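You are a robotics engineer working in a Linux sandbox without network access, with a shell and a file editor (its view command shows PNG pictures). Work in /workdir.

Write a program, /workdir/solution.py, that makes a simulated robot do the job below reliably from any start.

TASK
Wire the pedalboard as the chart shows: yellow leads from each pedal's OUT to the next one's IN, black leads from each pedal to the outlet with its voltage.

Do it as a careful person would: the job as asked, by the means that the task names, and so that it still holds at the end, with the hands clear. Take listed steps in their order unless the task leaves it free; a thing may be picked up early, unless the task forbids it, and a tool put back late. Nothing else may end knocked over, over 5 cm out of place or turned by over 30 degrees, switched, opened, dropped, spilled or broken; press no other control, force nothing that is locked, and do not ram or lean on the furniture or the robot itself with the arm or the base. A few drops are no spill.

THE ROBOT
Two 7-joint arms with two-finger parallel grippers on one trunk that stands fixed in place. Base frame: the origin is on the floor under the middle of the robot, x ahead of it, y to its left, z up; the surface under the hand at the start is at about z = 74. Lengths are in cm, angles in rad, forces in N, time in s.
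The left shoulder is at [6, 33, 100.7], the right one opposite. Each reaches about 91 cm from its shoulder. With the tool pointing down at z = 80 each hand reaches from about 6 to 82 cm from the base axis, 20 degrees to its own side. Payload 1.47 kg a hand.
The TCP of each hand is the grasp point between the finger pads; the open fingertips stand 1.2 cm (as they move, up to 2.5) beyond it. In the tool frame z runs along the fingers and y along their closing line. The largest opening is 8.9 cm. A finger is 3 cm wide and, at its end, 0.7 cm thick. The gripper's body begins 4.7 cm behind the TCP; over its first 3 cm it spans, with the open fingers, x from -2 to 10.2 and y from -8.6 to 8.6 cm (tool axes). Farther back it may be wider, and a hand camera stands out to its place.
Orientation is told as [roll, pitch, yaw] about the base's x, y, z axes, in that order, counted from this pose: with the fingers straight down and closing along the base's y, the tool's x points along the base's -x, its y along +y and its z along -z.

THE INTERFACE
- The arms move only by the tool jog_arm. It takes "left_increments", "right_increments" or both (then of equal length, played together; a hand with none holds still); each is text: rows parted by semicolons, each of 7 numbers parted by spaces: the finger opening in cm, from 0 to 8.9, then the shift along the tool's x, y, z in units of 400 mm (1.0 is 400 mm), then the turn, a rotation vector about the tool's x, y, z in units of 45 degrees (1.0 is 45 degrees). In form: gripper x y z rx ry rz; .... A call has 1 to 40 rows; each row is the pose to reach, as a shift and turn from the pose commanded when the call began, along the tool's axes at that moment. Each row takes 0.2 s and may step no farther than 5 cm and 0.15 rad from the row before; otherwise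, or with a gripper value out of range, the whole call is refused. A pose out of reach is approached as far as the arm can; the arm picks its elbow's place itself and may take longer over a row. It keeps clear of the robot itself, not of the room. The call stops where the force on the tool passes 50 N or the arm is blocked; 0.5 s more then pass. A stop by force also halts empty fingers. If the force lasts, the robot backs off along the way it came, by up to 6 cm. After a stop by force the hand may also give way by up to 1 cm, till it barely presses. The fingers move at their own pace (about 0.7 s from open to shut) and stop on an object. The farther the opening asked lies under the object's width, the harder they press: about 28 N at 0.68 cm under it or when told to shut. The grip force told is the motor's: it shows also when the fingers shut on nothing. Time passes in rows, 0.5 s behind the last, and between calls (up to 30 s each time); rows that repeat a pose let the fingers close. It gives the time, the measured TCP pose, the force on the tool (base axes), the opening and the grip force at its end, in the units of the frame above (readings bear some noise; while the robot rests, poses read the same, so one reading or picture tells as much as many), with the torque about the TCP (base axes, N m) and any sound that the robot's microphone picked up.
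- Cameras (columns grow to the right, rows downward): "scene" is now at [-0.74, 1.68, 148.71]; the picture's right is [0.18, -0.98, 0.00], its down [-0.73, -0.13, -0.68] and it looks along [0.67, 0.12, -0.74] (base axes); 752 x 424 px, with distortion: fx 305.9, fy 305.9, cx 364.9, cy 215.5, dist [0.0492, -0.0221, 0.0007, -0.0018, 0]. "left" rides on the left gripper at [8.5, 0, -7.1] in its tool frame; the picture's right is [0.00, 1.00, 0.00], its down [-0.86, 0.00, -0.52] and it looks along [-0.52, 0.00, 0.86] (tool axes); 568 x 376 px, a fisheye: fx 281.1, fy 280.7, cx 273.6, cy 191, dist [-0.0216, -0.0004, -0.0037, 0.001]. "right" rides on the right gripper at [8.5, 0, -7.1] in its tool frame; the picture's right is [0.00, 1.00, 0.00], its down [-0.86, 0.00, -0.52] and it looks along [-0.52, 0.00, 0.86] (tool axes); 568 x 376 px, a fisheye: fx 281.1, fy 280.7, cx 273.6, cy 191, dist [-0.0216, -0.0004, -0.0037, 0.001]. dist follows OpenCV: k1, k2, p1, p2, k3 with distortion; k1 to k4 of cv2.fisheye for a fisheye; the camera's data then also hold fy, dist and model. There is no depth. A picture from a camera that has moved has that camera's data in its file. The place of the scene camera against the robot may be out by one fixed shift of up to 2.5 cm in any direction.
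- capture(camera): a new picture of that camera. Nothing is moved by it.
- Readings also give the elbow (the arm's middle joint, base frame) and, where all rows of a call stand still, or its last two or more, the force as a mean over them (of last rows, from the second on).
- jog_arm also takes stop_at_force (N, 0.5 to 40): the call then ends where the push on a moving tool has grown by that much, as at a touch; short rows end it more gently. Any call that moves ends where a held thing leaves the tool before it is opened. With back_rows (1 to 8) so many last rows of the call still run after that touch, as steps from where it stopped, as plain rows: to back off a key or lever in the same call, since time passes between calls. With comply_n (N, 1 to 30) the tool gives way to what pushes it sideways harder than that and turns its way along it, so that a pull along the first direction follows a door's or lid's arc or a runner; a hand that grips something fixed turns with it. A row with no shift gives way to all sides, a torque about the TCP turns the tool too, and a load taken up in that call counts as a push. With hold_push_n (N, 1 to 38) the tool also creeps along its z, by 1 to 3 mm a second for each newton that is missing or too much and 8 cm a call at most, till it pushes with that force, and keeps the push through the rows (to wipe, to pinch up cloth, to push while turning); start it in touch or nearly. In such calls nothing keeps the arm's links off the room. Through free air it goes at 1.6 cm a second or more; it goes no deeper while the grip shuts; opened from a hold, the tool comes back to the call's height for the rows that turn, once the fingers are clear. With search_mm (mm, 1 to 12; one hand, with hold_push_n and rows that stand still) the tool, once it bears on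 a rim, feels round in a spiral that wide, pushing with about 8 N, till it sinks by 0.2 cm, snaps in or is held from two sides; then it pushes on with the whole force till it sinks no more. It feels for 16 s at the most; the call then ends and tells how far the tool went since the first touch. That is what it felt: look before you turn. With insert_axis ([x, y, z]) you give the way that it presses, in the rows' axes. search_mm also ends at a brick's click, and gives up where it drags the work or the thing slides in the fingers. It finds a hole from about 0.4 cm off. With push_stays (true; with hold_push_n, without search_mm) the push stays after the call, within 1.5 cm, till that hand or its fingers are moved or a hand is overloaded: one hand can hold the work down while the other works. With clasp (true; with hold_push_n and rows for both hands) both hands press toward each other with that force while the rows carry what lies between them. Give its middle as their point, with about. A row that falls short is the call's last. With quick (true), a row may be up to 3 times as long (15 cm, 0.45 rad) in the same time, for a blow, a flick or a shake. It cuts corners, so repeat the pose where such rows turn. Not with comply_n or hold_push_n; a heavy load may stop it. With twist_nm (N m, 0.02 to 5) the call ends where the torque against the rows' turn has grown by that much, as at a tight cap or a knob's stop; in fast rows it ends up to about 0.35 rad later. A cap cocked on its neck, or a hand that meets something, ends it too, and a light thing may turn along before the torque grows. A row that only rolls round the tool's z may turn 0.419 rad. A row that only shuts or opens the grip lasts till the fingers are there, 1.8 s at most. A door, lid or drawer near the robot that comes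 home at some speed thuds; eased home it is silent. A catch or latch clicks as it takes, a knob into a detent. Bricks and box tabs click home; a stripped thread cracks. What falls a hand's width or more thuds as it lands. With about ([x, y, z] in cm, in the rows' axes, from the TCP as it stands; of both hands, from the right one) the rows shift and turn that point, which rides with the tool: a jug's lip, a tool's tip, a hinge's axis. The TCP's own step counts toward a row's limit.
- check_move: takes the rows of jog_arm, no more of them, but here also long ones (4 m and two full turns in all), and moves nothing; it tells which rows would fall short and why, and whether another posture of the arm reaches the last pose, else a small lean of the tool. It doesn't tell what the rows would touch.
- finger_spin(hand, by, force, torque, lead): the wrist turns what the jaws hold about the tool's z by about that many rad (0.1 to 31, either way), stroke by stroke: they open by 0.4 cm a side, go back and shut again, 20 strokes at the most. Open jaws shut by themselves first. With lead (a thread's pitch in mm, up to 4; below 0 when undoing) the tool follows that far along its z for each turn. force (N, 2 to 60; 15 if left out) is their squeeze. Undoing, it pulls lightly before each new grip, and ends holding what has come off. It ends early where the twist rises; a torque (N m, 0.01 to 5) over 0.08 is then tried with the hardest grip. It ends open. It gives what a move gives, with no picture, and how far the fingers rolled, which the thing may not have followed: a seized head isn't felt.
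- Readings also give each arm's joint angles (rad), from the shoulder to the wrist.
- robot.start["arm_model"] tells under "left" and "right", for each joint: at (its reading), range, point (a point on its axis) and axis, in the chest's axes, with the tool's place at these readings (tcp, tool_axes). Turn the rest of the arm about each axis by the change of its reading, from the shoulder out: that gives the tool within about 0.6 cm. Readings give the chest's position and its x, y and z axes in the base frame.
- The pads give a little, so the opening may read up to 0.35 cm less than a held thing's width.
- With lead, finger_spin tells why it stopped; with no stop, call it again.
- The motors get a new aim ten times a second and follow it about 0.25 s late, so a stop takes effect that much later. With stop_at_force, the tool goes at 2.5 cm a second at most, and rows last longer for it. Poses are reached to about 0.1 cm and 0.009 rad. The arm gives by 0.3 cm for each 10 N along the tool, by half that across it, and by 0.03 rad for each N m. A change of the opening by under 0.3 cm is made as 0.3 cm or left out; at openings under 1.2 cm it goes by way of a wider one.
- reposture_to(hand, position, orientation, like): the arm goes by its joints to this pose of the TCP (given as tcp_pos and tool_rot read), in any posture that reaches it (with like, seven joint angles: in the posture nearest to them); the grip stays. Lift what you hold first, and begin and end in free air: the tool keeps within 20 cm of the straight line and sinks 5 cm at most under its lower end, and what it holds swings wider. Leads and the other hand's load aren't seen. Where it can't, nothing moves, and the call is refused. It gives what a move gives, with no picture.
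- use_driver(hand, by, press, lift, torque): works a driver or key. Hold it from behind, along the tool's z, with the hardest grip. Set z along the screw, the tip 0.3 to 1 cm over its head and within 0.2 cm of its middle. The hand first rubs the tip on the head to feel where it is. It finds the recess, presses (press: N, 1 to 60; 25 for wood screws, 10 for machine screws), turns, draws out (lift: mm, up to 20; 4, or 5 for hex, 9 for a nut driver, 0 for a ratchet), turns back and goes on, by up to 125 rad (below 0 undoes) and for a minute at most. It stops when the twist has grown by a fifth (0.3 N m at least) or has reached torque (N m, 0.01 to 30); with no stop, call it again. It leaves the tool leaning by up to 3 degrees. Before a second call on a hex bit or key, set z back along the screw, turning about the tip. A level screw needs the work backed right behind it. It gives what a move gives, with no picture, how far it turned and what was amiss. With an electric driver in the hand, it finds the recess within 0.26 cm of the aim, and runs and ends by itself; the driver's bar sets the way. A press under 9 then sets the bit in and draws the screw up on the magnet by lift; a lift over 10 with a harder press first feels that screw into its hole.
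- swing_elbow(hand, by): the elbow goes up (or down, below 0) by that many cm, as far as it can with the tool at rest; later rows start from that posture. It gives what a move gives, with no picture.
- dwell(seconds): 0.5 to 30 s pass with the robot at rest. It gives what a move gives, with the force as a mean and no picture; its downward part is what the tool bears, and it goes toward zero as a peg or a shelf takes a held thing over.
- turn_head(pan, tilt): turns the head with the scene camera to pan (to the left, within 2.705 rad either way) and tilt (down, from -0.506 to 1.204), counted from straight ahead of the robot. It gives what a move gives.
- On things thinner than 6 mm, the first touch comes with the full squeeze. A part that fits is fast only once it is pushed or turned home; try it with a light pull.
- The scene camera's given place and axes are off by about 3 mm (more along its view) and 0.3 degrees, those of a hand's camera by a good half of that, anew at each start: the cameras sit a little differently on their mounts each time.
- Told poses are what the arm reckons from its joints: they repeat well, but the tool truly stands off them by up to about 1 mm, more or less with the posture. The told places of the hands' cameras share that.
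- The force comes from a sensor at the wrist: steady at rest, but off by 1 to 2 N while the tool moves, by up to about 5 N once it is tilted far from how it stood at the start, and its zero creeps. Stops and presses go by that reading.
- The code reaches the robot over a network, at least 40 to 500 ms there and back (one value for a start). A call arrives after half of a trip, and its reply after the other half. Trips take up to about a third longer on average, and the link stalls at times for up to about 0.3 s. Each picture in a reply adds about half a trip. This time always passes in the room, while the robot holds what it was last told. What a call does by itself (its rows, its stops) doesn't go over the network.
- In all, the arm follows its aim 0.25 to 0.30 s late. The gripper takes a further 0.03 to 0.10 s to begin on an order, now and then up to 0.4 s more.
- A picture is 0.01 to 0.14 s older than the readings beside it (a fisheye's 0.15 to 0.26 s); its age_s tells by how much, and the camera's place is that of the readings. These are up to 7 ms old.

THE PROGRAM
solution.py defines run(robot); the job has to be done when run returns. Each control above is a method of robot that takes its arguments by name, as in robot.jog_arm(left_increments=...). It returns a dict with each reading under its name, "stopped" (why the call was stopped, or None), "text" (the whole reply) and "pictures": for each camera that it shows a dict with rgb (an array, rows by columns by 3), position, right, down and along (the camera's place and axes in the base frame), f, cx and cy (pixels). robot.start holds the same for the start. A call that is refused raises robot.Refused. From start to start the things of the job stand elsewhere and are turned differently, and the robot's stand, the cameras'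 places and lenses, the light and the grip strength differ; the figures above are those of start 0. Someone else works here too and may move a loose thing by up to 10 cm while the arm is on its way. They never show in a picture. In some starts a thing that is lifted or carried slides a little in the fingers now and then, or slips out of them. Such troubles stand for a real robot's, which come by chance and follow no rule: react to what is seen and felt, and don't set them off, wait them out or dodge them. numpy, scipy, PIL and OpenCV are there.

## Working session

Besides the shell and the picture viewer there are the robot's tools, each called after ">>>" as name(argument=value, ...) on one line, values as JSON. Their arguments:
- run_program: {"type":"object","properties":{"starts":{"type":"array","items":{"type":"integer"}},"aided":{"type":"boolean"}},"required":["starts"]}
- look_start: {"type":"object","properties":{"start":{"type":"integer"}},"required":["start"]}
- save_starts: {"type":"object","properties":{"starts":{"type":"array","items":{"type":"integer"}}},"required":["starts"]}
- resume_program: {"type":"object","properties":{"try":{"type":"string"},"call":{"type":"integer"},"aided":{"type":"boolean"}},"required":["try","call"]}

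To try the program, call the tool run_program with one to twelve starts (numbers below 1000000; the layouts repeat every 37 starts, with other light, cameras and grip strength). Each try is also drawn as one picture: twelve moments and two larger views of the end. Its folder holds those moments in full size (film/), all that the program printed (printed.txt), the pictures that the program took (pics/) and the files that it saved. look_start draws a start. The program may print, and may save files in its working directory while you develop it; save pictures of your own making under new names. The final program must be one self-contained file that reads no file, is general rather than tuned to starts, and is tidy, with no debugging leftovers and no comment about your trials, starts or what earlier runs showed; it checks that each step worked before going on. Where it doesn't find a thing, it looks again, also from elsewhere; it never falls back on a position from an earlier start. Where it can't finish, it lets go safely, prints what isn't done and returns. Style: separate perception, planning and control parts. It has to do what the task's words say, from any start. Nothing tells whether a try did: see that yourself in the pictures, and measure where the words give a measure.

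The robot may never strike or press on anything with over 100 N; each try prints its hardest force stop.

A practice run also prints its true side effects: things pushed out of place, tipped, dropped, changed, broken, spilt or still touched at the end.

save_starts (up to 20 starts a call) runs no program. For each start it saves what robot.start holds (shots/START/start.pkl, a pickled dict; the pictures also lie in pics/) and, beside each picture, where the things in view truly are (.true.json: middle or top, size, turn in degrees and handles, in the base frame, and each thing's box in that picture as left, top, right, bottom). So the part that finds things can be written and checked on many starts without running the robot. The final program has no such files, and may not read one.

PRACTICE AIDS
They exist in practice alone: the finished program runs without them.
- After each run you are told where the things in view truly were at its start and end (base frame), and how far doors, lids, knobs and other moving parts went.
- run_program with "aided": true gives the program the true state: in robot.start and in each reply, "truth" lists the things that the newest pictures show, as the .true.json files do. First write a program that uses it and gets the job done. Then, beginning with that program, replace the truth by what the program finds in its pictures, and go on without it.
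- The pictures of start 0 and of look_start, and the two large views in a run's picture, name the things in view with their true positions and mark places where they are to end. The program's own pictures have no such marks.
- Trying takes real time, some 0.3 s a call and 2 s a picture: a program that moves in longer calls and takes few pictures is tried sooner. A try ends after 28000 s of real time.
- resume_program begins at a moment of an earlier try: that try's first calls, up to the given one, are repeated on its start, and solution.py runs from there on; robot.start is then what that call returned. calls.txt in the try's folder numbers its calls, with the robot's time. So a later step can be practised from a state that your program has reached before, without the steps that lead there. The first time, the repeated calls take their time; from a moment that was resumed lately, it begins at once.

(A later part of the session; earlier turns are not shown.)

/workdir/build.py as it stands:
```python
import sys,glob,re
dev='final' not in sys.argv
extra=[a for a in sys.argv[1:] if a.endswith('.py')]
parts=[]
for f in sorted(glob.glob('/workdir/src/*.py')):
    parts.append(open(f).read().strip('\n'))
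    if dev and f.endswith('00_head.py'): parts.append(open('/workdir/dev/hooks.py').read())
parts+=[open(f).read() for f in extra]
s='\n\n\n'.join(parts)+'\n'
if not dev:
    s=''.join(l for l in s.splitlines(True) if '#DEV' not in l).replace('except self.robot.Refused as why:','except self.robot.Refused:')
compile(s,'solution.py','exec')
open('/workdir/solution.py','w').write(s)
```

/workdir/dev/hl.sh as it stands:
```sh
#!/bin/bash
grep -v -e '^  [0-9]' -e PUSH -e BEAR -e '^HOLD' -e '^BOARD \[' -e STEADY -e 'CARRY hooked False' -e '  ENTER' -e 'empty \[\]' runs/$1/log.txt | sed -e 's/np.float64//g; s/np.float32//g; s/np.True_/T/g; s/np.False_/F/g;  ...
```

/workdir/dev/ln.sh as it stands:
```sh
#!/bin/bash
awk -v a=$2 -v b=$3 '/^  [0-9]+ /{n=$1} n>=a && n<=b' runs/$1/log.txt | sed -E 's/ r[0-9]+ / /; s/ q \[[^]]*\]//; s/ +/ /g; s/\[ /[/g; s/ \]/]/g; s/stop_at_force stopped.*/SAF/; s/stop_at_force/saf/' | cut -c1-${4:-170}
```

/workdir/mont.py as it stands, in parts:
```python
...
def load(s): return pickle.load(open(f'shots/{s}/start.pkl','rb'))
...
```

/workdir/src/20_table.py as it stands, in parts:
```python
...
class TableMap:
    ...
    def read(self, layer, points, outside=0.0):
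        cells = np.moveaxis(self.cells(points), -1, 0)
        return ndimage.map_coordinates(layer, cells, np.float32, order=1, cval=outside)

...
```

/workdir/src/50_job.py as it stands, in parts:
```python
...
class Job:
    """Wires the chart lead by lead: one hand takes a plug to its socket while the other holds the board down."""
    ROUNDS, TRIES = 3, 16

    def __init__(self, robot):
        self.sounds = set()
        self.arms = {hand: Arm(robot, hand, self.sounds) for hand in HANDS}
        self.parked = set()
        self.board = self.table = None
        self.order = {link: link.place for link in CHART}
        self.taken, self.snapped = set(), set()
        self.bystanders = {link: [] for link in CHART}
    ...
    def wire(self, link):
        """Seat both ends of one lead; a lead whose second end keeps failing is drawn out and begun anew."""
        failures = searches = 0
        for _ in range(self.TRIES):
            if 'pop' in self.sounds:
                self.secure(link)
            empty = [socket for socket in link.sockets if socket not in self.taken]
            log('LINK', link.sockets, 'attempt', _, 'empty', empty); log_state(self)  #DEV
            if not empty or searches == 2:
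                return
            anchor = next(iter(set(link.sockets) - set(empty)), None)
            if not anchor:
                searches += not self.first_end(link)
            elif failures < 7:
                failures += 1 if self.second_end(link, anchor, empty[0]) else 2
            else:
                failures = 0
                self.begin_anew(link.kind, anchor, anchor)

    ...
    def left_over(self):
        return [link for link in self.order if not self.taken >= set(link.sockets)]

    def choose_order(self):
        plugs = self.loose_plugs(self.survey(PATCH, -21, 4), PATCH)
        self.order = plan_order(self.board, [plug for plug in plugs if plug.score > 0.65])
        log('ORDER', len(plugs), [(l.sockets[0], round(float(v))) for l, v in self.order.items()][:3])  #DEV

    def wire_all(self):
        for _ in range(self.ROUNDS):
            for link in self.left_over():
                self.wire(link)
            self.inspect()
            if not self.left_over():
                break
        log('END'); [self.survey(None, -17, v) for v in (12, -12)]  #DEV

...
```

```bash
cd /workdir; for r in 281 22 3 7; do echo == $r; dev/ln.sh 047_start$r 0 400 230 | grep -v PUSH | grep -E "LINK|FIRST|TUG|MATES|CARRY|LANDING|MIXED|SETUP|grasp|ANEW|HOLD|SETD" | sed 's/np.float64//g' | cut -c1-190; done
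```

```text
== 281
SETUP ('FUZZ 9V', 'POWER 9V')
FIRST 4 [-3.58 35.11] -3.10 twin [-3.36 31.11] cost 8.20 None [8.2, 8.2, 8.4, 8.4]
TUG ('left', array([-4.48, 35.08]), array([-11., 34.]), (3.1842897876141496), (3.1842897876141496), (2.0739402198814627), 0.0, 'PLUG')
SETUP ('FUZZ 9V', 'POWER 9V')
FIRST 4 [-9.62 34.2] -2.92 twin [-6.04 29.69] cost 6.60 ('left', 'FUZZ 9V', (0.0), np.True_) [6.6, 7.8, 8.4, 8.4]
HOLD 1.18 [2.12 0. 2.28] [-0.13 0.04]
CARRY hoist True
LANDING [-15. -6.]
HOLD 1.18 [1.99 0.02 2.27] [0. 0.14]
SETUP ('POWER 9V', 'PHASER 18V')
FIRST 3 [-2.85 39.02] -2.89 twin [-3.82 42.87] cost 8.43 ('left', 'POWER 9V', (0.0), np.True_) [8.4, 8.4]
HOLD 1.18 [2.23 0.04 2.38] [-0.06 -0.01]
CARRY hoist True
LANDING [-13. 34.]
HOLD 1.18 [2.17 0.03 2.38] [-0.01 0.05]
LINK ('PHASER 18V', 'POWER 18V') attempt 0 empty ['PHASER 18V', 'POWER 18V']
FIRST 2 [-12.93 26.99] 1.27 twin [-12.92 -6.56] cost 7.52 ('left', 'PHASER 18V', (0.27310924369747897), np.True_) [7.5]
HOLD 1.18 [2.46 0.04 2.32] [-1.01 0.07]
LINK ('PHASER 18V', 'POWER 18V') attempt 1 empty ['PHASER 18V', 'POWER 18V']
FIRST 3 [-13.41 25.83] 1.29 twin [-13.16 -6.43] cost 3.73 ('left', 'PHASER 18V', (0.12605042016806722), np.True_) [3.7, 12.3]
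HOLD 1.18 [2.12 0.06 2.29] [-0.67 0.02]
LINK ('PHASER 18V', 'POWER 18V') attempt 2 empty ['PHASER 18V', 'POWER 18V']
FIRST 2 [-13.35 25.3] 1.31 twin [-12.95 -6.65] cost 4.00 ('left', 'PHASER 18V', (0.07142857142857142), np.True_) [4.0]
HOLD 1.18 [2.1 0.08 2.36] [-0.38 0.02]
CARRY hoist True
SETDOWN [-8. 38.]
LINK ('PHASER 18V', 'POWER 18V') attempt 3 empty ['PHASER 18V', 'POWER 18V']
FIRST 2 [-6.41 33.48] 0.55 twin None cost 8.92 ('left', 'PHASER 18V', (0.0), np.True_) [8.9]
HOLD 1.18 [2.21 0.09 2.37] [-0.12 0.02]
CARRY hoist True
SETDOWN [-8. 39.]
LINK ('PHASER 18V', 'POWER 18V') attempt 4 empty ['PHASER 18V', 'POWER 18V']
FIRST 2 [-7.09 32.65] 0.33 twin [-12.95 -6.55] cost 3.19 ('left', 'PHASER 18V', (0.0), np.True_) [3.2]
HOLD 1.18 [2.14 0.09 2.26] [-0.16 -0.01]
CARRY hoist False
HOLD 1.18 [1.98 0.09 2.25] [0.03 -0.03]
LINK ('FUZZ 9V', 'POWER 9V') attempt 0 empty []
== 22
SETUP ('FUZZ 9V', 'POWER 9V')
FIRST 4 [-3.46 35.21] -3.10 twin [-3.35 31.22] cost 8.22 None [8.2, 8.2, 8.4, 8.4]
TUG ('left', array([-4.36, 35.17]), array([-11., 35.]), (3.1858628920548178), (3.1858628920548178), (2.0760109072301827), 0.0, 'PLUG')
SETUP ('FUZZ 9V', 'POWER 9V')
FIRST 4 [-9.98 35.25] -2.91 twin [-5.59 29.09] cost 6.64 ('left', 'FUZZ 9V', (0.0), np.True_) [6.6, 8.1, 8.4, 9.3]
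HOLD 1.21 [2.17 0. 2.3] [0.01 -0.06]
CARRY hoist True
LANDING [-19. -4.]
HOLD 1.17 [2.18 -0.03 2.3] [-0.03 0.01]
SETUP ('POWER 9V', 'PHASER 18V')
FIRST 3 [-2.61 39.09] -2.88 twin [-3.57 42.94] cost 8.44 ('left', 'POWER 9V', (0.0), np.True_) [8.4, 8.4]
HOLD 1.21 [2.19 -0.03 2.27] [-0.04 -0.03]
CARRY hoist True
LANDING [-13. 34.]
HOLD 1.21 [2.15 -0.04 2.27] [-0.06 0.05]
LINK ('PHASER 18V', 'POWER 18V') attempt 0 empty ['PHASER 18V', 'POWER 18V']
FIRST 2 [-12.52 27.55] 1.42 twin [-21.32 3.86] cost 5.23 ('left', 'PHASER 18V', (0.15126050420168066), np.True_) [5.2, 7.4]
HOLD 1.21 [2.11 -0.03 2.29] [-0.2 -0.]
CARRY hoist False
HOLD 1.21 [1.91 -0.03 2.27] [0.03 -0.03]
LINK ('PHASER 18V', 'POWER 18V') attempt 1 empty ['POWER 18V']
 MATES 35.50 expected 0 [([-21.4, 2.4], -1.5, 0.95, 15.7, 9.3)]
 MATES 35.50 expected 0 [([-21.3, 2.3], -1.5, 0.93, 16.3, 8.7)]
 MATES 35.50 expected 0 [([-21.4, 2.6], -1.5, 0.96, 14.6, 10.4)]
 grasp ('left', (0.3067226890756303), np.True_, (3.9617541277024806))
LINK ('PHASER 18V', 'POWER 18V') attempt 2 empty ['POWER 18V']
 MATES 35.50 expected 0 [([-21.4, 2.4], -1.5, 0.96, 15.4, 9.6), ([-17.0, 6.9], -1.4, 0.53, 21.1, -6.1)]
 MATES 35.50 expected 0 [([-21.2, 3.7], 1.5, 0.89, 15.8, 9.2)]
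 MATES 35.50 expected 0 [([-21.3, 2.4], -1.6, 0.96, 14.7, 10.3)]
 MATES 35.50 expected 0 [([-21.3, 2.2], -1.5, 0.96, 15.3, 9.7)]
 grasp ('left', (0.31092436974789917), np.True_, (5.09269082057213))
TUG ('left', array([-19.9 , 9.47]), array([-14.14, 27.06]), (0.2644913635966022), (-1.5683931282508827), (4.137485698336719), 0.0, '')
LINK ('PHASER 18V', 'POWER 18V') attempt 3 empty ['POWER 18V']
 MATES 35.50 expected 0 [([-21.4, 2.4], -1.5, 0.96, 15.9, 9.1)]
 MATES 35.50 expected 0 [([-21.4, 2.3], -1.5, 0.93, 16.6, 8.4)]
 MATES 35.50 expected 0 [([-21.3, 2.4], -1.5, 0.96, 14.8, 10.2)]
 grasp ('left', (0.3067226890756303), np.True_, (5.042360945539752))
TUG ('left', array([-21.59, 7.19]), array([-14.14, -7.29]), (-1.6533222805699979), (-1.5683931282508827), (3.90598916226386), 0.0, '')
LINK ('PHASER 18V', 'POWER 18V') attempt 4 empty ['POWER 18V']
 MATES 35.50 expected 0 [([-22.4, 2.4], -1.8, 0.99, 14.6, 10.4)]
 grasp ('left', (0.06302521008403361), np.True_, (1.9450307592130613))
HOLD 1.21 [2.24 -0.03 2.3] [-0.02 -0.04]
CARRY hoist False
HOLD 1.21 [2.22 -0.04 2.3] [-0.01 0.01]
LINK ('FUZZ 9V', 'POWER 9V') attempt 0 empty []
== 3
SETUP ('FUZZ 9V', 'POWER 9V')
FIRST 4 [-7.26 21.92] 2.98 twin [-6.64 25.73] cost 5.00 ('left', 'FUZZ 9V', (0.0), np.True_) [5.0, 5.0, 8.1, 8.1]
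SETUP ('FUZZ 9V', 'POWER 9V')
FIRST 4 [-6.6 25.68] 3.00 twin [-7.35 21.9] cost 4.99 ('left', 'FUZZ 9V', (0.0), np.True_) [5.0, 6.0, 8.1, 8.1]
SETUP ('FUZZ 9V', 'POWER 9V')
FIRST 4 [-7.37 21.9] 3.00 twin [-6.63 25.69] cost 5.99 ('left', 'FUZZ 9V', (0.0), np.True_) [6.0, 6.0, 8.1, 8.1]
HOLD 1.22 [2.2 0. 2.32] [-0.04 -0.11]
CARRY hoist True
LANDING [-21. -3.]
HOLD 1.22 [2.16 -0.05 2.32] [-0.01 -0.08]
SETUP ('POWER 9V', 'PHASER 18V')
FIRST 3 [1.65 41.13] -2.77 twin [3.03 37.38] cost 8.13 ('left', 'POWER 9V', (0.0), np.True_) [8.1, 8.2]
HOLD 1.22 [2.16 -0.11 2.29] [-0.18 0.01]
CARRY hoist True
LANDING [-19. 31.]
HOLD 1.22 [1.99 -0.1 2.27] [0.02 -0.08]
LINK ('PHASER 18V', 'POWER 18V') attempt 0 empty ['PHASER 18V', 'POWER 18V']
MIXED ('FUZZ 9V', 'POWER 9V')
ANEW POWER 9V True
HOLD 0.00 [2.19 -0.11 2.3] False
LINK ('PHASER 18V', 'POWER 18V') attempt 1 empty ['PHASER 18V', 'POWER 18V']
MIXED ('FUZZ 9V', 'POWER 9V')
ANEW POWER 9V True
HOLD 1.22 [2.19 -0.11 2.3] [0.21 -0.07]
CARRY hoist True
LANDING [-22.09 25.73]
HOLD 1.22 [2.4 -0.12 2.32] [-0.12 -0.07]
LINK ('PHASER 18V', 'POWER 18V') attempt 2 empty ['PHASER 18V']
 MATES 35.50 expected 2 [([-21.0, 11.5], 1.6, 1.0, 4.2, 20.8), ([-15.8, 4.4], -0.9, 0.99, 10.9, 4.1), ([-12.5, -25.2], -2.4, 0.77, 270.0, 0.0)]
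 grasp ('left', (0.0), np.True_, (0.18803323071197242))
HOLD 1.22 [2.19 -0.14 2.33] [-0.15 0.]
CARRY hoist False
HOLD 1.22 [2.05 -0.14 2.31] [0.02 -0.06]
LINK ('PHASER 18V', 'POWER 18V') attempt 3 empty []
LINK ('FUZZ 9V', 'POWER 9V') attempt 0 empty ['POWER 9V']
 MATES 35.50 expected 2 [([-15.7, 4.3], -0.9, 0.9, 3.0, 22.0)]
 grasp ('left', (0.0), np.True_, (0.2127150555073931))
HOLD 1.22 [2.12 -0.14 2.28] [0.02 -0.02]
CARRY hoist False
HOLD 1.22 [2.14 -0.15 2.28] [-0.01 -0.02]
LINK ('FUZZ 9V', 'POWER 9V') attempt 1 empty []
== 7
SETUP ('FUZZ 9V', 'POWER 9V')
FIRST 4 [-10.85 24.68] -2.98 twin [-9.93 20.79] cost 4.80 ('left', 'FUZZ 9V', (0.0), np.True_) [4.8, 4.8, 8.1, 10.1]
HOLD 1.20 [2.19 0. 2.32] [-0.05 -0.22]
CARRY hoist True
LANDING [-19. -4.]
HOLD 1.20 [2.14 -0.11 2.32] [-0.07 -0.01]
SETUP ('POWER 9V', 'PHASER 18V')
FIRST 3 [-20.33 41.5] 2.97 twin [-20.65 37.52] cost 8.14 ('left', 'POWER 9V', (0.0), np.True_) [8.1, 10.1]
HOLD 1.20 [2.12 -0.12 2.29] [-0.2 -0.06]
CARRY hoist False
HOLD 1.20 [1.92 -0.15 2.27] [-0.03 -0.01]
LINK ('PHASER 18V', 'POWER 18V') attempt 0 empty ['PHASER 18V', 'POWER 18V']
FIRST 2 [-19.76 29.18] 1.90 twin [-17.86 -3.02] cost 2.97 ('left', 'PHASER 18V', (0.004201680672268907), np.True_) [3.0]
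HOLD 1.20 [2.13 -0.15 2.32] [-0.14 -0.]
CARRY hoist False
HOLD 1.20 [1.98 -0.16 2.31] [-0.06 0.02]
LINK ('PHASER 18V', 'POWER 18V') attempt 1 empty ['POWER 18V']
 MATES 24.00 expected 0 [([-17.7, -3.0], -1.8, 0.98, 261.0, 0.0)]
 MATES 30.00 expected 0 [([-17.7, -3.0], -1.8, 0.99, 226.9, 0.0)]
 MATES 8.00 expected 0 [([-17.8, -2.8], -1.8, 1.0, 284.2, 0.0), ([-7.1, -20.1], 2.8, 0.88, 741.4, -2.8)]
 MATES 14.50 expected 0 [([-17.8, -2.9], -1.7, 1.0, 272.1, 0.0), ([-7.1, -20.2], 2.9, 0.87, 605.2, -2.8)]
 grasp ('left', (0.0), np.True_, (0.23061194742393604))
HOLD 1.20 [2.18 -0.15 2.31] [-0.14 0.03]
CARRY hoist False
HOLD 1.20 [2.04 -0.14 2.3] [-0.04 0.04]
LINK ('PHASER 18V', 'POWER 18V') attempt 2 empty []
LINK ('FUZZ 9V', 'POWER 9V') attempt 0 empty []
```

```bash
cd /workdir && for r in 047_start281 047_start22 047_start3 047_start7 046_start281 046_start284 046_start198 045_start259 045_start271 045_start282 045_start283 045_start286 045_start287 045_start288 045_start291 045_start295; do echo -n "$r: "; grep -E "^ +[0-9]+ [lr] " runs/$r/log.txt | tail -1 | cut -c1-40; done; uptime; nproc; ps aux --sort=-%cpu | head -5 | cut -c1-150
```

```text
047_start281:   226 r travel0 t629 r2524 [ 36.07 -51.9
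047_start22:   210 r travel0 t500 r1787 [ 35.93 -51.9
047_start3:   267 l travel0 t568 r2261 [ 36.08  51.9
047_start7:   160 l travel0 t414 r1665 [ 36.02  51.9
046_start281:   197 r travel0 t470 r1187 [ 36.05 -51.9
046_start284:   166 r travel0 t430 r1206 [ 35.97 -52.1
046_start198:   170 r travel0 t371 r993 [ 36.07 -51.93
045_start259:   525 l travel0 t1129 r3829 [ 36.06  51.
045_start271:   586 l travel0 t1232 r4158 [ 35.97  52.
045_start282:   591 r travel0 t1244 r4195 [ 36.04 -52.
045_start283:   561 l travel0 t1091 r3785 [ 36.08  51.
045_start286:   535 l travel0 t1141 r3986 [ 36.05  52.
045_start287:   638 r travel0 t1258 r4416 [ 36.06 -51.
045_start288:   527 r travel0 t1084 r3900 [ 36.01 -51.
045_start291:   541 l travel0 t1241 r4203 [ 35.95  52.
045_start295:   601 r travel0 t1263 r4207 [ 36.03 -52.
 05:17:16 up 1 day,  7:06,  0 users,  load average: 0.19, 0.11, 0.08
2
USER       PID %CPU %MEM    VSZ   RSS TTY      STAT START   TIME COMMAND
agent    17429  5.8  0.0   5772  2932 ?        S    05:17   0:00 bash /dev/fd/3
root     15476  0.8  0.0      0     0 ?        I    01:51   1:39 [kdamond.0]
root         1  0.4  0.3  67496 14852 ?        S<Ll Dec27   9:06 /process_api --firecracker-init --addr 0.0.0.0:2024 --max-ws-buffer-size 32768 --bloc
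```

```bash
cd /workdir && cp -r src v/src_final1 && python build.py final && python dev/lint.py; awk 'length>120' solution.py; wc -l solution.py; grep -n -i -E "log\(|told\(|keep\(|open\(|pickle|truth|#DEV|print\(" solution.py; python -c "import solution"
```

```text
start  1579 start = arm.pose.moved(0.3 * UP)
start  1590 board, start = self.board, arm.pose
1855 solution.py
251:    casts = np.log(colours / colours[:, 1:2] / TABLE_COLOUR)
606:    strip = np.log(blue[:, abs(across[0] - beside) < 0.13].mean(1) + 0.15 * light)
620:    edge = ndimage.gaussian_filter1d(np.log(beside_boot + 45), 2.0, order=1) / 0.04
1840:            print(f'Not done: the {link.kind.name} lead from {link.sockets[0]} to {link.sockets[1]}.')
1842:            print(f'The plug in {socket} was not heard to snap home.')
1852:            print('The pedalboard was not found.')
1854:        print(f'Stopped at a refused call: {refusal}')
```

```bash
cd /workdir && for d in runs/029_* runs/031_* runs/035_* runs/040_* runs/041_* runs/045_*; do echo -n "$(basename $d) "; grep -E "^ +[0-9]+ [lr] " $d/log.txt | tail -1 | awk '{printf "%s %s %s ", $1,$4,$5}'; grep -c "Not done" $d/printed.txt; done | sort -t t -k4 -n | awk '{print}' | sort -k3.2 -n | tail -22; sed -n 1,60p dev/hooks.py
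```

```text
041_start233 514 t1212 r4312 0
041_start234 979 t1800 r6981 0
041_start236 582 t1166 r4085 0
041_start241 683 t1547 r5236 0
041_start242 545 t1127 r4389 0
041_start248 552 t1235 r4403 0
041_start252 651 t1412 r5135 0
041_start253 558 t1136 r4358 0
041_start255 513 t1091 r3874 0
041_start256 575 t1115 r4213 0
045_start259 525 t1129 r3829 0
045_start271 586 t1232 r4158 0
045_start280 1102 t2431 r6996 0
045_start281 687 t1771 r6996 0
045_start282 591 t1244 r4195 0
045_start283 561 t1091 r3785 0
045_start284 524 t1269 r4232 0
045_start286 535 t1141 r3986 0
045_start287 638 t1258 r4416 0
045_start288 527 t1084 r3900 0
045_start291 541 t1241 r4203 0
045_start295 601 t1263 r4207 0
import pickle, time, os
np.set_printoptions(precision=2, suppress=True, linewidth=220)
_N = [0]; _T0 = time.time(); _CALLS=[0]; _CAP=7000
def log(*a):
    a = [f'{x:.2f}' if isinstance(x, (float, np.floating)) else x for x in a]
    print(*a, file=open('log.txt', 'a'))
def keep(arm, picture):
    _CALLS[0]+=1
    p = dict(picture); p['cam'] = arm.hand
    p['state'] = {k: v for k, v in arm.reading.items() if k not in ('pictures', 'arm_model')}
    pickle.dump(p, open(f'shot{_N[0]:03d}.pkl', 'wb')); log(f'  [shot {_N[0]} call {_CALLS[0]}]'); _N[0] += 1
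def told(arm, what, n, goal, options):
    _CALLS[0]+=1
    if time.time()-_T0>_CAP: raise SystemError('dev cap')
    r = arm.reading; p = arm.pose
    extra = [l[:110] for l in r['text'].splitlines() if 'heard' in l or 'went since' in l]
    log(f'  {_CALLS[0]} {arm.hand[0]} {what}{n} t{r["t"]:.0f} r{time.time()-_T0:.0f}', p.at, 'err', p.at - goal.at, f'h{p.heading:.2f}/{goal.heading:.2f} tilt{p.tilt:.3f}',
        'F', arm.read('force').round(1), 'gap', arm.gap, 'q', arm.read('joint angles').round(1), ','.join(options), (r['stopped'] or '')[:90], *extra)
def log_state(J):
    st = dict(call=_CALLS[0], board=(J.board.x, J.board.y, J.board.heading), taken=sorted(J.taken), snapped=sorted(J.snapped), sides={k: float(v) for k, v in J.mate_sides.items()}, parked=sorted(J.parked), order=[(CHART.index(l), round(float(v), 1)) for l, v in J.order.items()],
              by={CHART.index(l): [(p.kind.name, p.shoulder.round(2).tolist(), round(float(p.heading), 3)) for p in b] for l, b in J.bystanders.items()},
              misses=[(p.kind.name, p.shoulder.round(2).tolist(), round(float(p.heading), 3)) for p in J.misses],
              arms={h: (float(a.turn), float(a.opening), [round(float(x), 3) for x in a.sightings], [round(float(x), 3) for x in a.setbacks]) for h, a in J.arms.items()})
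    st['gains'] = {h: a.gains.round(3).tolist() for h, a in J.arms.items()}
    st['board'] = tuple(map(float, st['board']))
    print(repr(st), file=open('states.txt', 'a'))
def restore(robot, st):
    J = Job(robot); _CALLS[0] = st['call']
    J.board = Board(*st['board']); J.taken = set(st['taken']); J.snapped = set(st['snapped']); J.parked = set(st['parked'])
    J.order = {CHART[i]: v for i, v in st['order']} if 'order' in st else plan_order(J.board, [])
    J.mate_sides = dict(st.get('sides', {}))
    mk = lambda k, s, h: Plug(PATCH if k == 'patch' else POWER, np.array(s), h, 1.0)
    for i, b in st.get('by', {}).items(): J.bystanders[CHART[i]] = [mk(*p) for p in b]
    J.misses = [mk(*p) for p in st.get('misses', [])]
    for h, (turn, opening, sightings, setbacks) in st['arms'].items():
        a = J.arms[h]; a.turn, a.opening, a.sightings, a.setbacks = turn, opening, sightings, setbacks
    for h, a in J.arms.items(): a.gains = np.float32(st.get('gains', {}).get(h, [1, 1, 1]))
    return J
```

```bash
cd /workdir && python - <<'EOF'
p='src/50_job.py'; s=open(p).read()
s=s.replace('''    ROUNDS, TRIES = 3, 16
''','''    ROUNDS, TRIES, PATIENCE = 3, 16, 2400.0
''')
s=s.replace('''            if not empty or searches == 2:
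                return
''','''            if not empty or searches == 2 or self.is_late():
                return
''')
s=s.replace('''    def choose_order(self):''','''    def is_late(self):
        """Whether the work has gone on for so many seconds that no further attempt is begun."""
        return max(arm.reading['t'] for arm in self.arms.values()) > self.PATIENCE

    def choose_order(self):''')
s=s.replace('''            if not self.left_over():
                break
''','''            if not self.left_over() or self.is_late():
                break
''')
open(p,'w').write(s)
EOF
python - <<'EOF'
import pickle
s=pickle.load(open('/workdir/shots/0/start.pkl','rb')); print(repr(s['t']))
p=pickle.load(open('/workdir/runs/047_start3/shot010.pkl','rb')); print(repr(p['state']['t']))
EOF
cat src/10_view.py src/25_hand.py
```

```text
0.0
153.1
# ------------------------------------------------------------------ perception


def box_corners(xs, ys, zs):
    return np.array(list(itertools.product(xs, ys, zs)), float)


def box_edges(corners, count=12):
    """Points on all lines between the corners, as a fisheye bends them."""
    share = np.linspace(0, 1, count)[:, None]
    return np.concatenate([a + share * (b - a) for a, b in itertools.combinations(corners, 2)])


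class View:
    """One picture of a hand camera that sits setback behind its told place, with the hand's pose at the time."""

    def __init__(self, picture, tcp, axes, gap, setback=0.0):
        self.rgb = np.asarray(picture['rgb'], np.float32)
        self.tcp, self.axes, self.gap, self.setback = tcp, axes, gap, setback
        u, _, vt = np.linalg.svd(np.array([picture['right'], picture['down'], picture['along']], float).T)
        self.rotation = u @ vt
        self.position = np.array(picture['position'], float) - setback * self.rotation[:, 2]
        self.focal = np.array([picture['f'], picture.get('fy', picture['f'])])
        self.centre = np.array([picture['cx'], picture['cy']])
        self.dist = np.array(picture['dist'], float)

    def _lens(self, theta):
        k, t2 = self.dist, theta * theta
        return 1 + t2 * (k[0] + t2 * (k[1] + t2 * (k[2] + t2 * k[3])))

    def project(self, points):
        q = (points - self.position) @ self.rotation
        off = np.hypot(q[..., 0], q[..., 1]) + 1e-9
        theta = np.minimum(np.arctan2(off, q[..., 2]), 1.5)
        return q[..., :2] * (theta * self._lens(theta) / off)[..., None] * self.focal + self.centre

    def flatten(self, points, z):
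        """Where these points seem to lie on the level plane at z."""
        way = points - self.position
        return self.position + way * ((z - self.position[2]) / way[..., 2])[..., None]

    def sample(self, points, image=None):
        pixels = self.project(points).astype(np.float32)
        return cv2.remap(self.rgb if image is None else image, pixels[..., 0], pixels[..., 1], cv2.INTER_LINEAR)

    def open_pixels(self):
        """The part of the picture inside the lens's circle that the gripper leaves free."""
        rows, columns = np.indices(self.rgb.shape[:2])
        free = (np.hypot(columns - self.centre[0], rows - self.centre[1]) < 1.0 * self.focal[0]).astype(np.uint8)
        half = self.gap / 2
        tip = FINGER_REACH - 1.3 * (max(self.gap - 3.0, 0.0) / (WIDE - 3.0)) ** 2
        parts = [box_corners((-2, 2.8), (-6, 6), (-7, -4.7))]
        for side in (-1, 1):
            parts.append(box_corners((-PAD_HALF, PAD_HALF), (side * half, side * (half + 1.3)), (tip - 4.2, tip)))
            parts.append(np.concatenate([
                box_corners((-1.3, 1.3), (side * half, side * (half + 1.9)), (tip - 3.9,)),
                box_corners((-1.3, 1.3), (side * half * 0.5, side * (half * 0.8 + 4.8)), (tip - 6.3, -6))]))
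        for corners in parts:
            pixels = self.project(self.tcp + box_edges(corners, 4) @ self.axes.T)
            cv2.fillConvexPoly(free, cv2.convexHull(np.round(pixels).astype(np.int32)), 0)
        return cv2.erode(free, np.ones((11, 11), np.uint8), borderValue=0).astype(np.float32)


def level_grid(x0, x1, y0, y1, z, scale):
    xs, ys = np.arange(x0, x1, 1 / scale), np.arange(y0, y1, 1 / scale)
    return np.stack(np.broadcast_arrays(xs[:, None], ys[None, :], z), -1)


def white_balance(view):
    """The channel gains that give the table top, which fills much of this view, its usual colour."""
    grid = level_grid(40, 60, view.position[1] - 20, view.position[1] + 20, TABLE_Z, 2)
    colours = view.sample(grid)[view.sample(grid, view.open_pixels()) > 0.99] + 1
    casts = np.log(colours / colours[:, 1:2] / TABLE_COLOUR)
    top = (abs(casts).max(1) < 0.35) & (colours[:, 1] > 0.7 * np.percentile(colours[:, 1], 70))
    return np.exp(-np.median(casts[top], 0)).astype(np.float32) if top.sum() > 100 else np.ones(3, np.float32)


def case_colours(rgb):
    """For each pedal, where this image has the colour of its case."""
    hue, saturation, value = cv2.split(cv2.cvtColor(rgb / 255, cv2.COLOR_RGB2HSV))
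    return [(abs((hue - pedal[3] + 180) % 360 - 180) < spread) & (saturation > least) & (value > 0.12)
            for pedal, spread, least in zip(PEDALS, (12, 30, 18, 25), (0.62, 0.35, 0.62, 0.35))]


def spot_board(views):
    """The board's rough pose from the colours of the pedals' tops, or None."""
    scale = 2
    grid = level_grid(30, 105, -50, 70, TABLE_Z + PEDAL_RISE, scale)
    cases = np.any([case_colours(view.sample(grid)) for view in views], axis=0).astype(np.float32)
    cases = [cv2.blur(case, (9 * scale + 1, 12 * scale + 1)) for case in cases]
    best, board = 1.2, None
    for heading in np.radians(np.arange(-30, 31, 1.5)):
        total = 0
        for case, pedal in zip(cases, PEDALS):
            dx, dy, _ = Board(0, 0, heading).point(5.5, pedal[2]) * scale
            total = total + cv2.warpAffine(case, np.float32([[1, 0, -dy], [0, 1, -dx]]), case.shape[::-1])
        total = cv2.GaussianBlur(total, (0, 0), 1.5)
        cell = np.unravel_index(total.argmax(), total.shape)
        if total[cell] > best:
            best, board = total[cell], Board(*grid[cell][:2], heading)
    return board


def pedal_outline(middle, camera_u, camera_v):
    """Places on a pedal's outline as seen from there: u, v, rise and the way out."""
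    places = []
    for v in middle + np.linspace(-3.2, 3.2, 5):
        places += [(0.0, v, PEDAL_RISE if camera_u > 0 else BOARD_RISE, -1, 0), (PEDAL_DEPTH, v, PEDAL_RISE, 1, 0)]
    for side in (-1, 1):
        if side * (camera_v - middle) < PEDAL_HALF:
            places += [(u, middle + side * PEDAL_HALF, PEDAL_RISE, 0, side) for u in (1.0, 1.8, 7.0, 8.5, 10.0)]
    return places


def shows_moved(view, board):
    """Whether this view shows the pedals' colours beyond one side of where the board's pose has them."""
    free, out, sides = view.open_pixels(), np.array([[1.0], [2.0]]), {}
    for k, pedal in enumerate(PEDALS):
        outline = pedal_outline(pedal[2], *board.local(view.position))
        outline += [(0.0, v, rise, 0, dv) for u, v, _, _, dv in outline if u == 1.0 for rise in (3.6, 4.6, 5.6)]
        u, v, rise, du, dv = np.transpose(outline)
        points = board.point(u + du * out, v + dv * out, rise)
        stray = case_colours(view.sample(points))[k]
        for row, column in np.argwhere(view.sample(points, free) > 0.99):
            sides.setdefault((du[column], dv[column]), []).append(stray[row, column])
    return any(len(side) >= 6 and np.mean(side) > 0.2 for side in sides.values())


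def find_edges(view, board, radius):
    """Where each pedal's colour ends: the places on the outlines, each with how far out the edge shows."""
    steps = np.arange(-radius - 0.6, radius + 0.6, 0.02)
    out, along = np.meshgrid(steps, np.linspace(-0.6, 0.6, 9))
    frame, edges = np.ones(view.rgb.shape[:2], np.float32), []
    for _, _, middle, hue in PEDALS:
        colour = view.rgb @ np.float32(np.cos(np.radians(hue - np.array([0, 120, 240]))) / 1.5)
        for u, v, rise, du, dv in pedal_outline(middle, *board.local(view.position)):
            strip = board.point(u + du * out + dv * along, v + dv * out + du * along, rise)
            profile = np.percentile(view.sample(strip, colour), 65, axis=0)
            shown = ndimage.minimum_filter1d(view.sample(strip, frame).min(0) > 0.99, 41) & (abs(steps) < radius)
            drop = -12.5 * ndimage.gaussian_filter1d(profile, 5, order=1) * shown
            inside = ndimage.uniform_filter1d(profile, 25, origin=12)[drop.argmax()]
            if inside > 8 and drop.max() > max(6, 0.3 * inside):
                edges.append((u, v, rise, du, dv, steps[drop.argmax()]))
    return np.reshape(edges, (-1, 6)).T


def fit_board(view, board):
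    """The board's pose and the camera's setback that fit the pedals' outlines, given a rough pose; else None."""
    for radius in (2.5, 0.8):
        u, v, rise, du, dv, out = find_edges(view, board, radius)
        if len(out) < 5:
            return None
        camera_u, camera_v = board.local(view.position)
        outward = np.outer(du, ahead(board.heading)) + np.outer(dv, ahead(board.heading + np.pi / 2))
        slope = (du * (u - camera_u) + dv * (v - camera_v)) / (view.position[2] - TABLE_Z - rise)
        effect = np.c_[du, dv, dv * u - du * v, (outward + np.outer(slope, UP)) @ view.rotation[:, 2]]
        fit = least_squares(lambda q: np.r_[(effect @ q - out) / (1 + slope ** 2), q[2], 0.1 * q[3]], np.zeros(4),
                            loss='cauchy', f_scale=0.07, x_scale=[1, 1, 0.05, 1])
        board = Board(*board.point(*fit.x[:2])[:2], board.heading + fit.x[2])
    good = abs(fit.fun[:-2]) < 0.2
    return (board, view.setback + fit.x[3]) if good[du != 0].sum() >= 3 and good[dv != 0].sum() >= 2 else None
@dataclass
class Held:
    """A plug in the fingers: where its shoulder sits in the tool frame, and the tilt that keeps it level."""
    kind: Kind
    shoulder: np.ndarray
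    tilt: float

    @property
    def way(self):
        return np.array([np.cos(self.tilt), 0.0, np.sin(self.tilt)])

    def pose_for(self, shoulder, heading):
        """The TCP pose that puts the plug's shoulder there."""
        pose = Pose(shoulder, heading, self.tilt)
        return pose.moved(-pose.axes @ self.shoulder)


def measure_held(view, held):
    """How far ahead of and beside its expected place the held plug shows, or None if it doesn't."""
    kind, scale = held.kind, 25
    steps = np.arange(-1.6, kind.pin + 1.8, 1 / scale)
    along, across = np.meshgrid(steps, np.arange(-1.6, 1.6, 1 / scale), indexing='ij')
    plane = held.shoulder + along[..., None] * held.way + across[..., None] * [0, 1, 0]
    red, green, blue = cv2.split(cv2.GaussianBlur(view.sample(view.tcp + plane @ view.axes.T), (0, 0), 1.0))
    tint = (blue - red) / (blue + red + 20)
    table_tint, light = (max(np.percentile(layer[along > 0.5], 60), 0.02) for layer in (tint, green))
    untinted = ramp(tint / table_tint, 0.75, 0.35).astype(np.float32)
    silhouettes = untinted, np.maximum(untinted, ramp(green / light, 0.6, 0.4).astype(np.float32))

    sight = (view.position - view.tcp) @ view.axes - held.shoulder
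    slant = sight @ held.way / np.linalg.norm(np.cross(sight, held.way))
    pin = np.hypot(np.maximum(along - kind.pin + kind.pin_radius, 0), across) < kind.pin_radius
    shape = pin | (np.hypot(np.maximum(along, 0) / slant, across) < kind.radius)
    depth = ndimage.distance_transform_edt(shape) - ndimage.distance_transform_edt(~shape)
    rim = (abs(depth) < 0.22 * scale) & (along > -0.2)
    inside, outside = rim & shape, rim & ~shape
    kernel = np.float32(inside / inside.sum() - outside / outside.sum())[scale:-scale, scale // 2:-(scale // 2)]
    match = max((cv2.matchTemplate(silhouette, kernel, cv2.TM_CCORR) for silhouette in silhouettes), key=np.max)
    row, column = ndimage.center_of_mass(np.maximum(match - 0.92 * match.max(), 1e-9))
    beside = (column - scale // 2) / scale

    strip = np.log(blue[:, abs(across[0] - beside) < 0.13].mean(1) + 0.15 * light)
    root = (row - scale) / scale - kind.pin_radius * slant
    edge = ndimage.gaussian_filter1d(strip, 0.08 * scale, order=1) * scale * (abs(steps - root + 0.2) < 0.75)
    if match.max() < 0.21 or edge.max() < 1.3:
        return None
    return np.average(steps, weights=np.maximum(edge - 0.6 * edge.max(), 0)) + kind.pin_radius * slant, beside


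def with_droop(view, held):
    """The hold, allowing for a power plug that lay nose down on a kink of its cord: its barrel then looks longer."""
    steps = np.arange(BARREL - 0.4, BARREL + 1.6, 0.04)
    back, across = np.meshgrid(steps, held.kind.radius * np.array([-0.68, -0.56, 0.56, 0.68]), indexing='ij')
    plane = held.shoulder - back[..., None] * held.way + across[..., None] * [0, 1, 0]
    beside_boot = view.sample(view.tcp + plane @ view.axes.T).sum(2).reshape(-1, 2, 2).mean(2).max(1)
    edge = ndimage.gaussian_filter1d(np.log(beside_boot + 45), 2.0, order=1) / 0.04
    if held.kind is PATCH or edge.max() < 3.0:
        return held
    first = np.argmax(edge > 0.5 * edge.max())
    excess = steps[first + edge[first:first + 7].argmax()] - BARREL
    droop = np.interp(excess, (0.46, 0.52, 0.92), (0.0, 0.16, 0.45))
    log('DROOP', excess, droop)  #DEV
    return Held(held.kind, held.shoulder - 0.3 * droop * held.way, held.tilt + droop)


def shows_seated(view, board, socket, kind):
    """Whether this view from above shows a barrel's colour before the socket, and not the table's."""
    u, v = np.meshgrid(np.linspace(-2.3, -1.5, 5), SOCKETS[socket] + np.linspace(-0.3, 0.3, 5))
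    _, green, blue = np.median(view.sample(board.point(u, v, SOCKET_RISE)).reshape(-1, 3), 0)
    return blue < 0.6 * green if kind is PATCH else 0.6 * green < blue < 1.06 * green
```

```bash
cd /workdir && rm -rf v/src_final1 && cp -r src v/src_final1 && python build.py final && python dev/lint.py; awk 'length>120' solution.py; wc -l solution.py; python -c "import solution" && cp solution.py v/final1.py; md5sum solution.py
```

```text
start  1579 start = arm.pose.moved(0.3 * UP)
start  1590 board, start = self.board, arm.pose
1859 solution.py
862c62e19acb4652efc867ef48d8af77  solution.py
```

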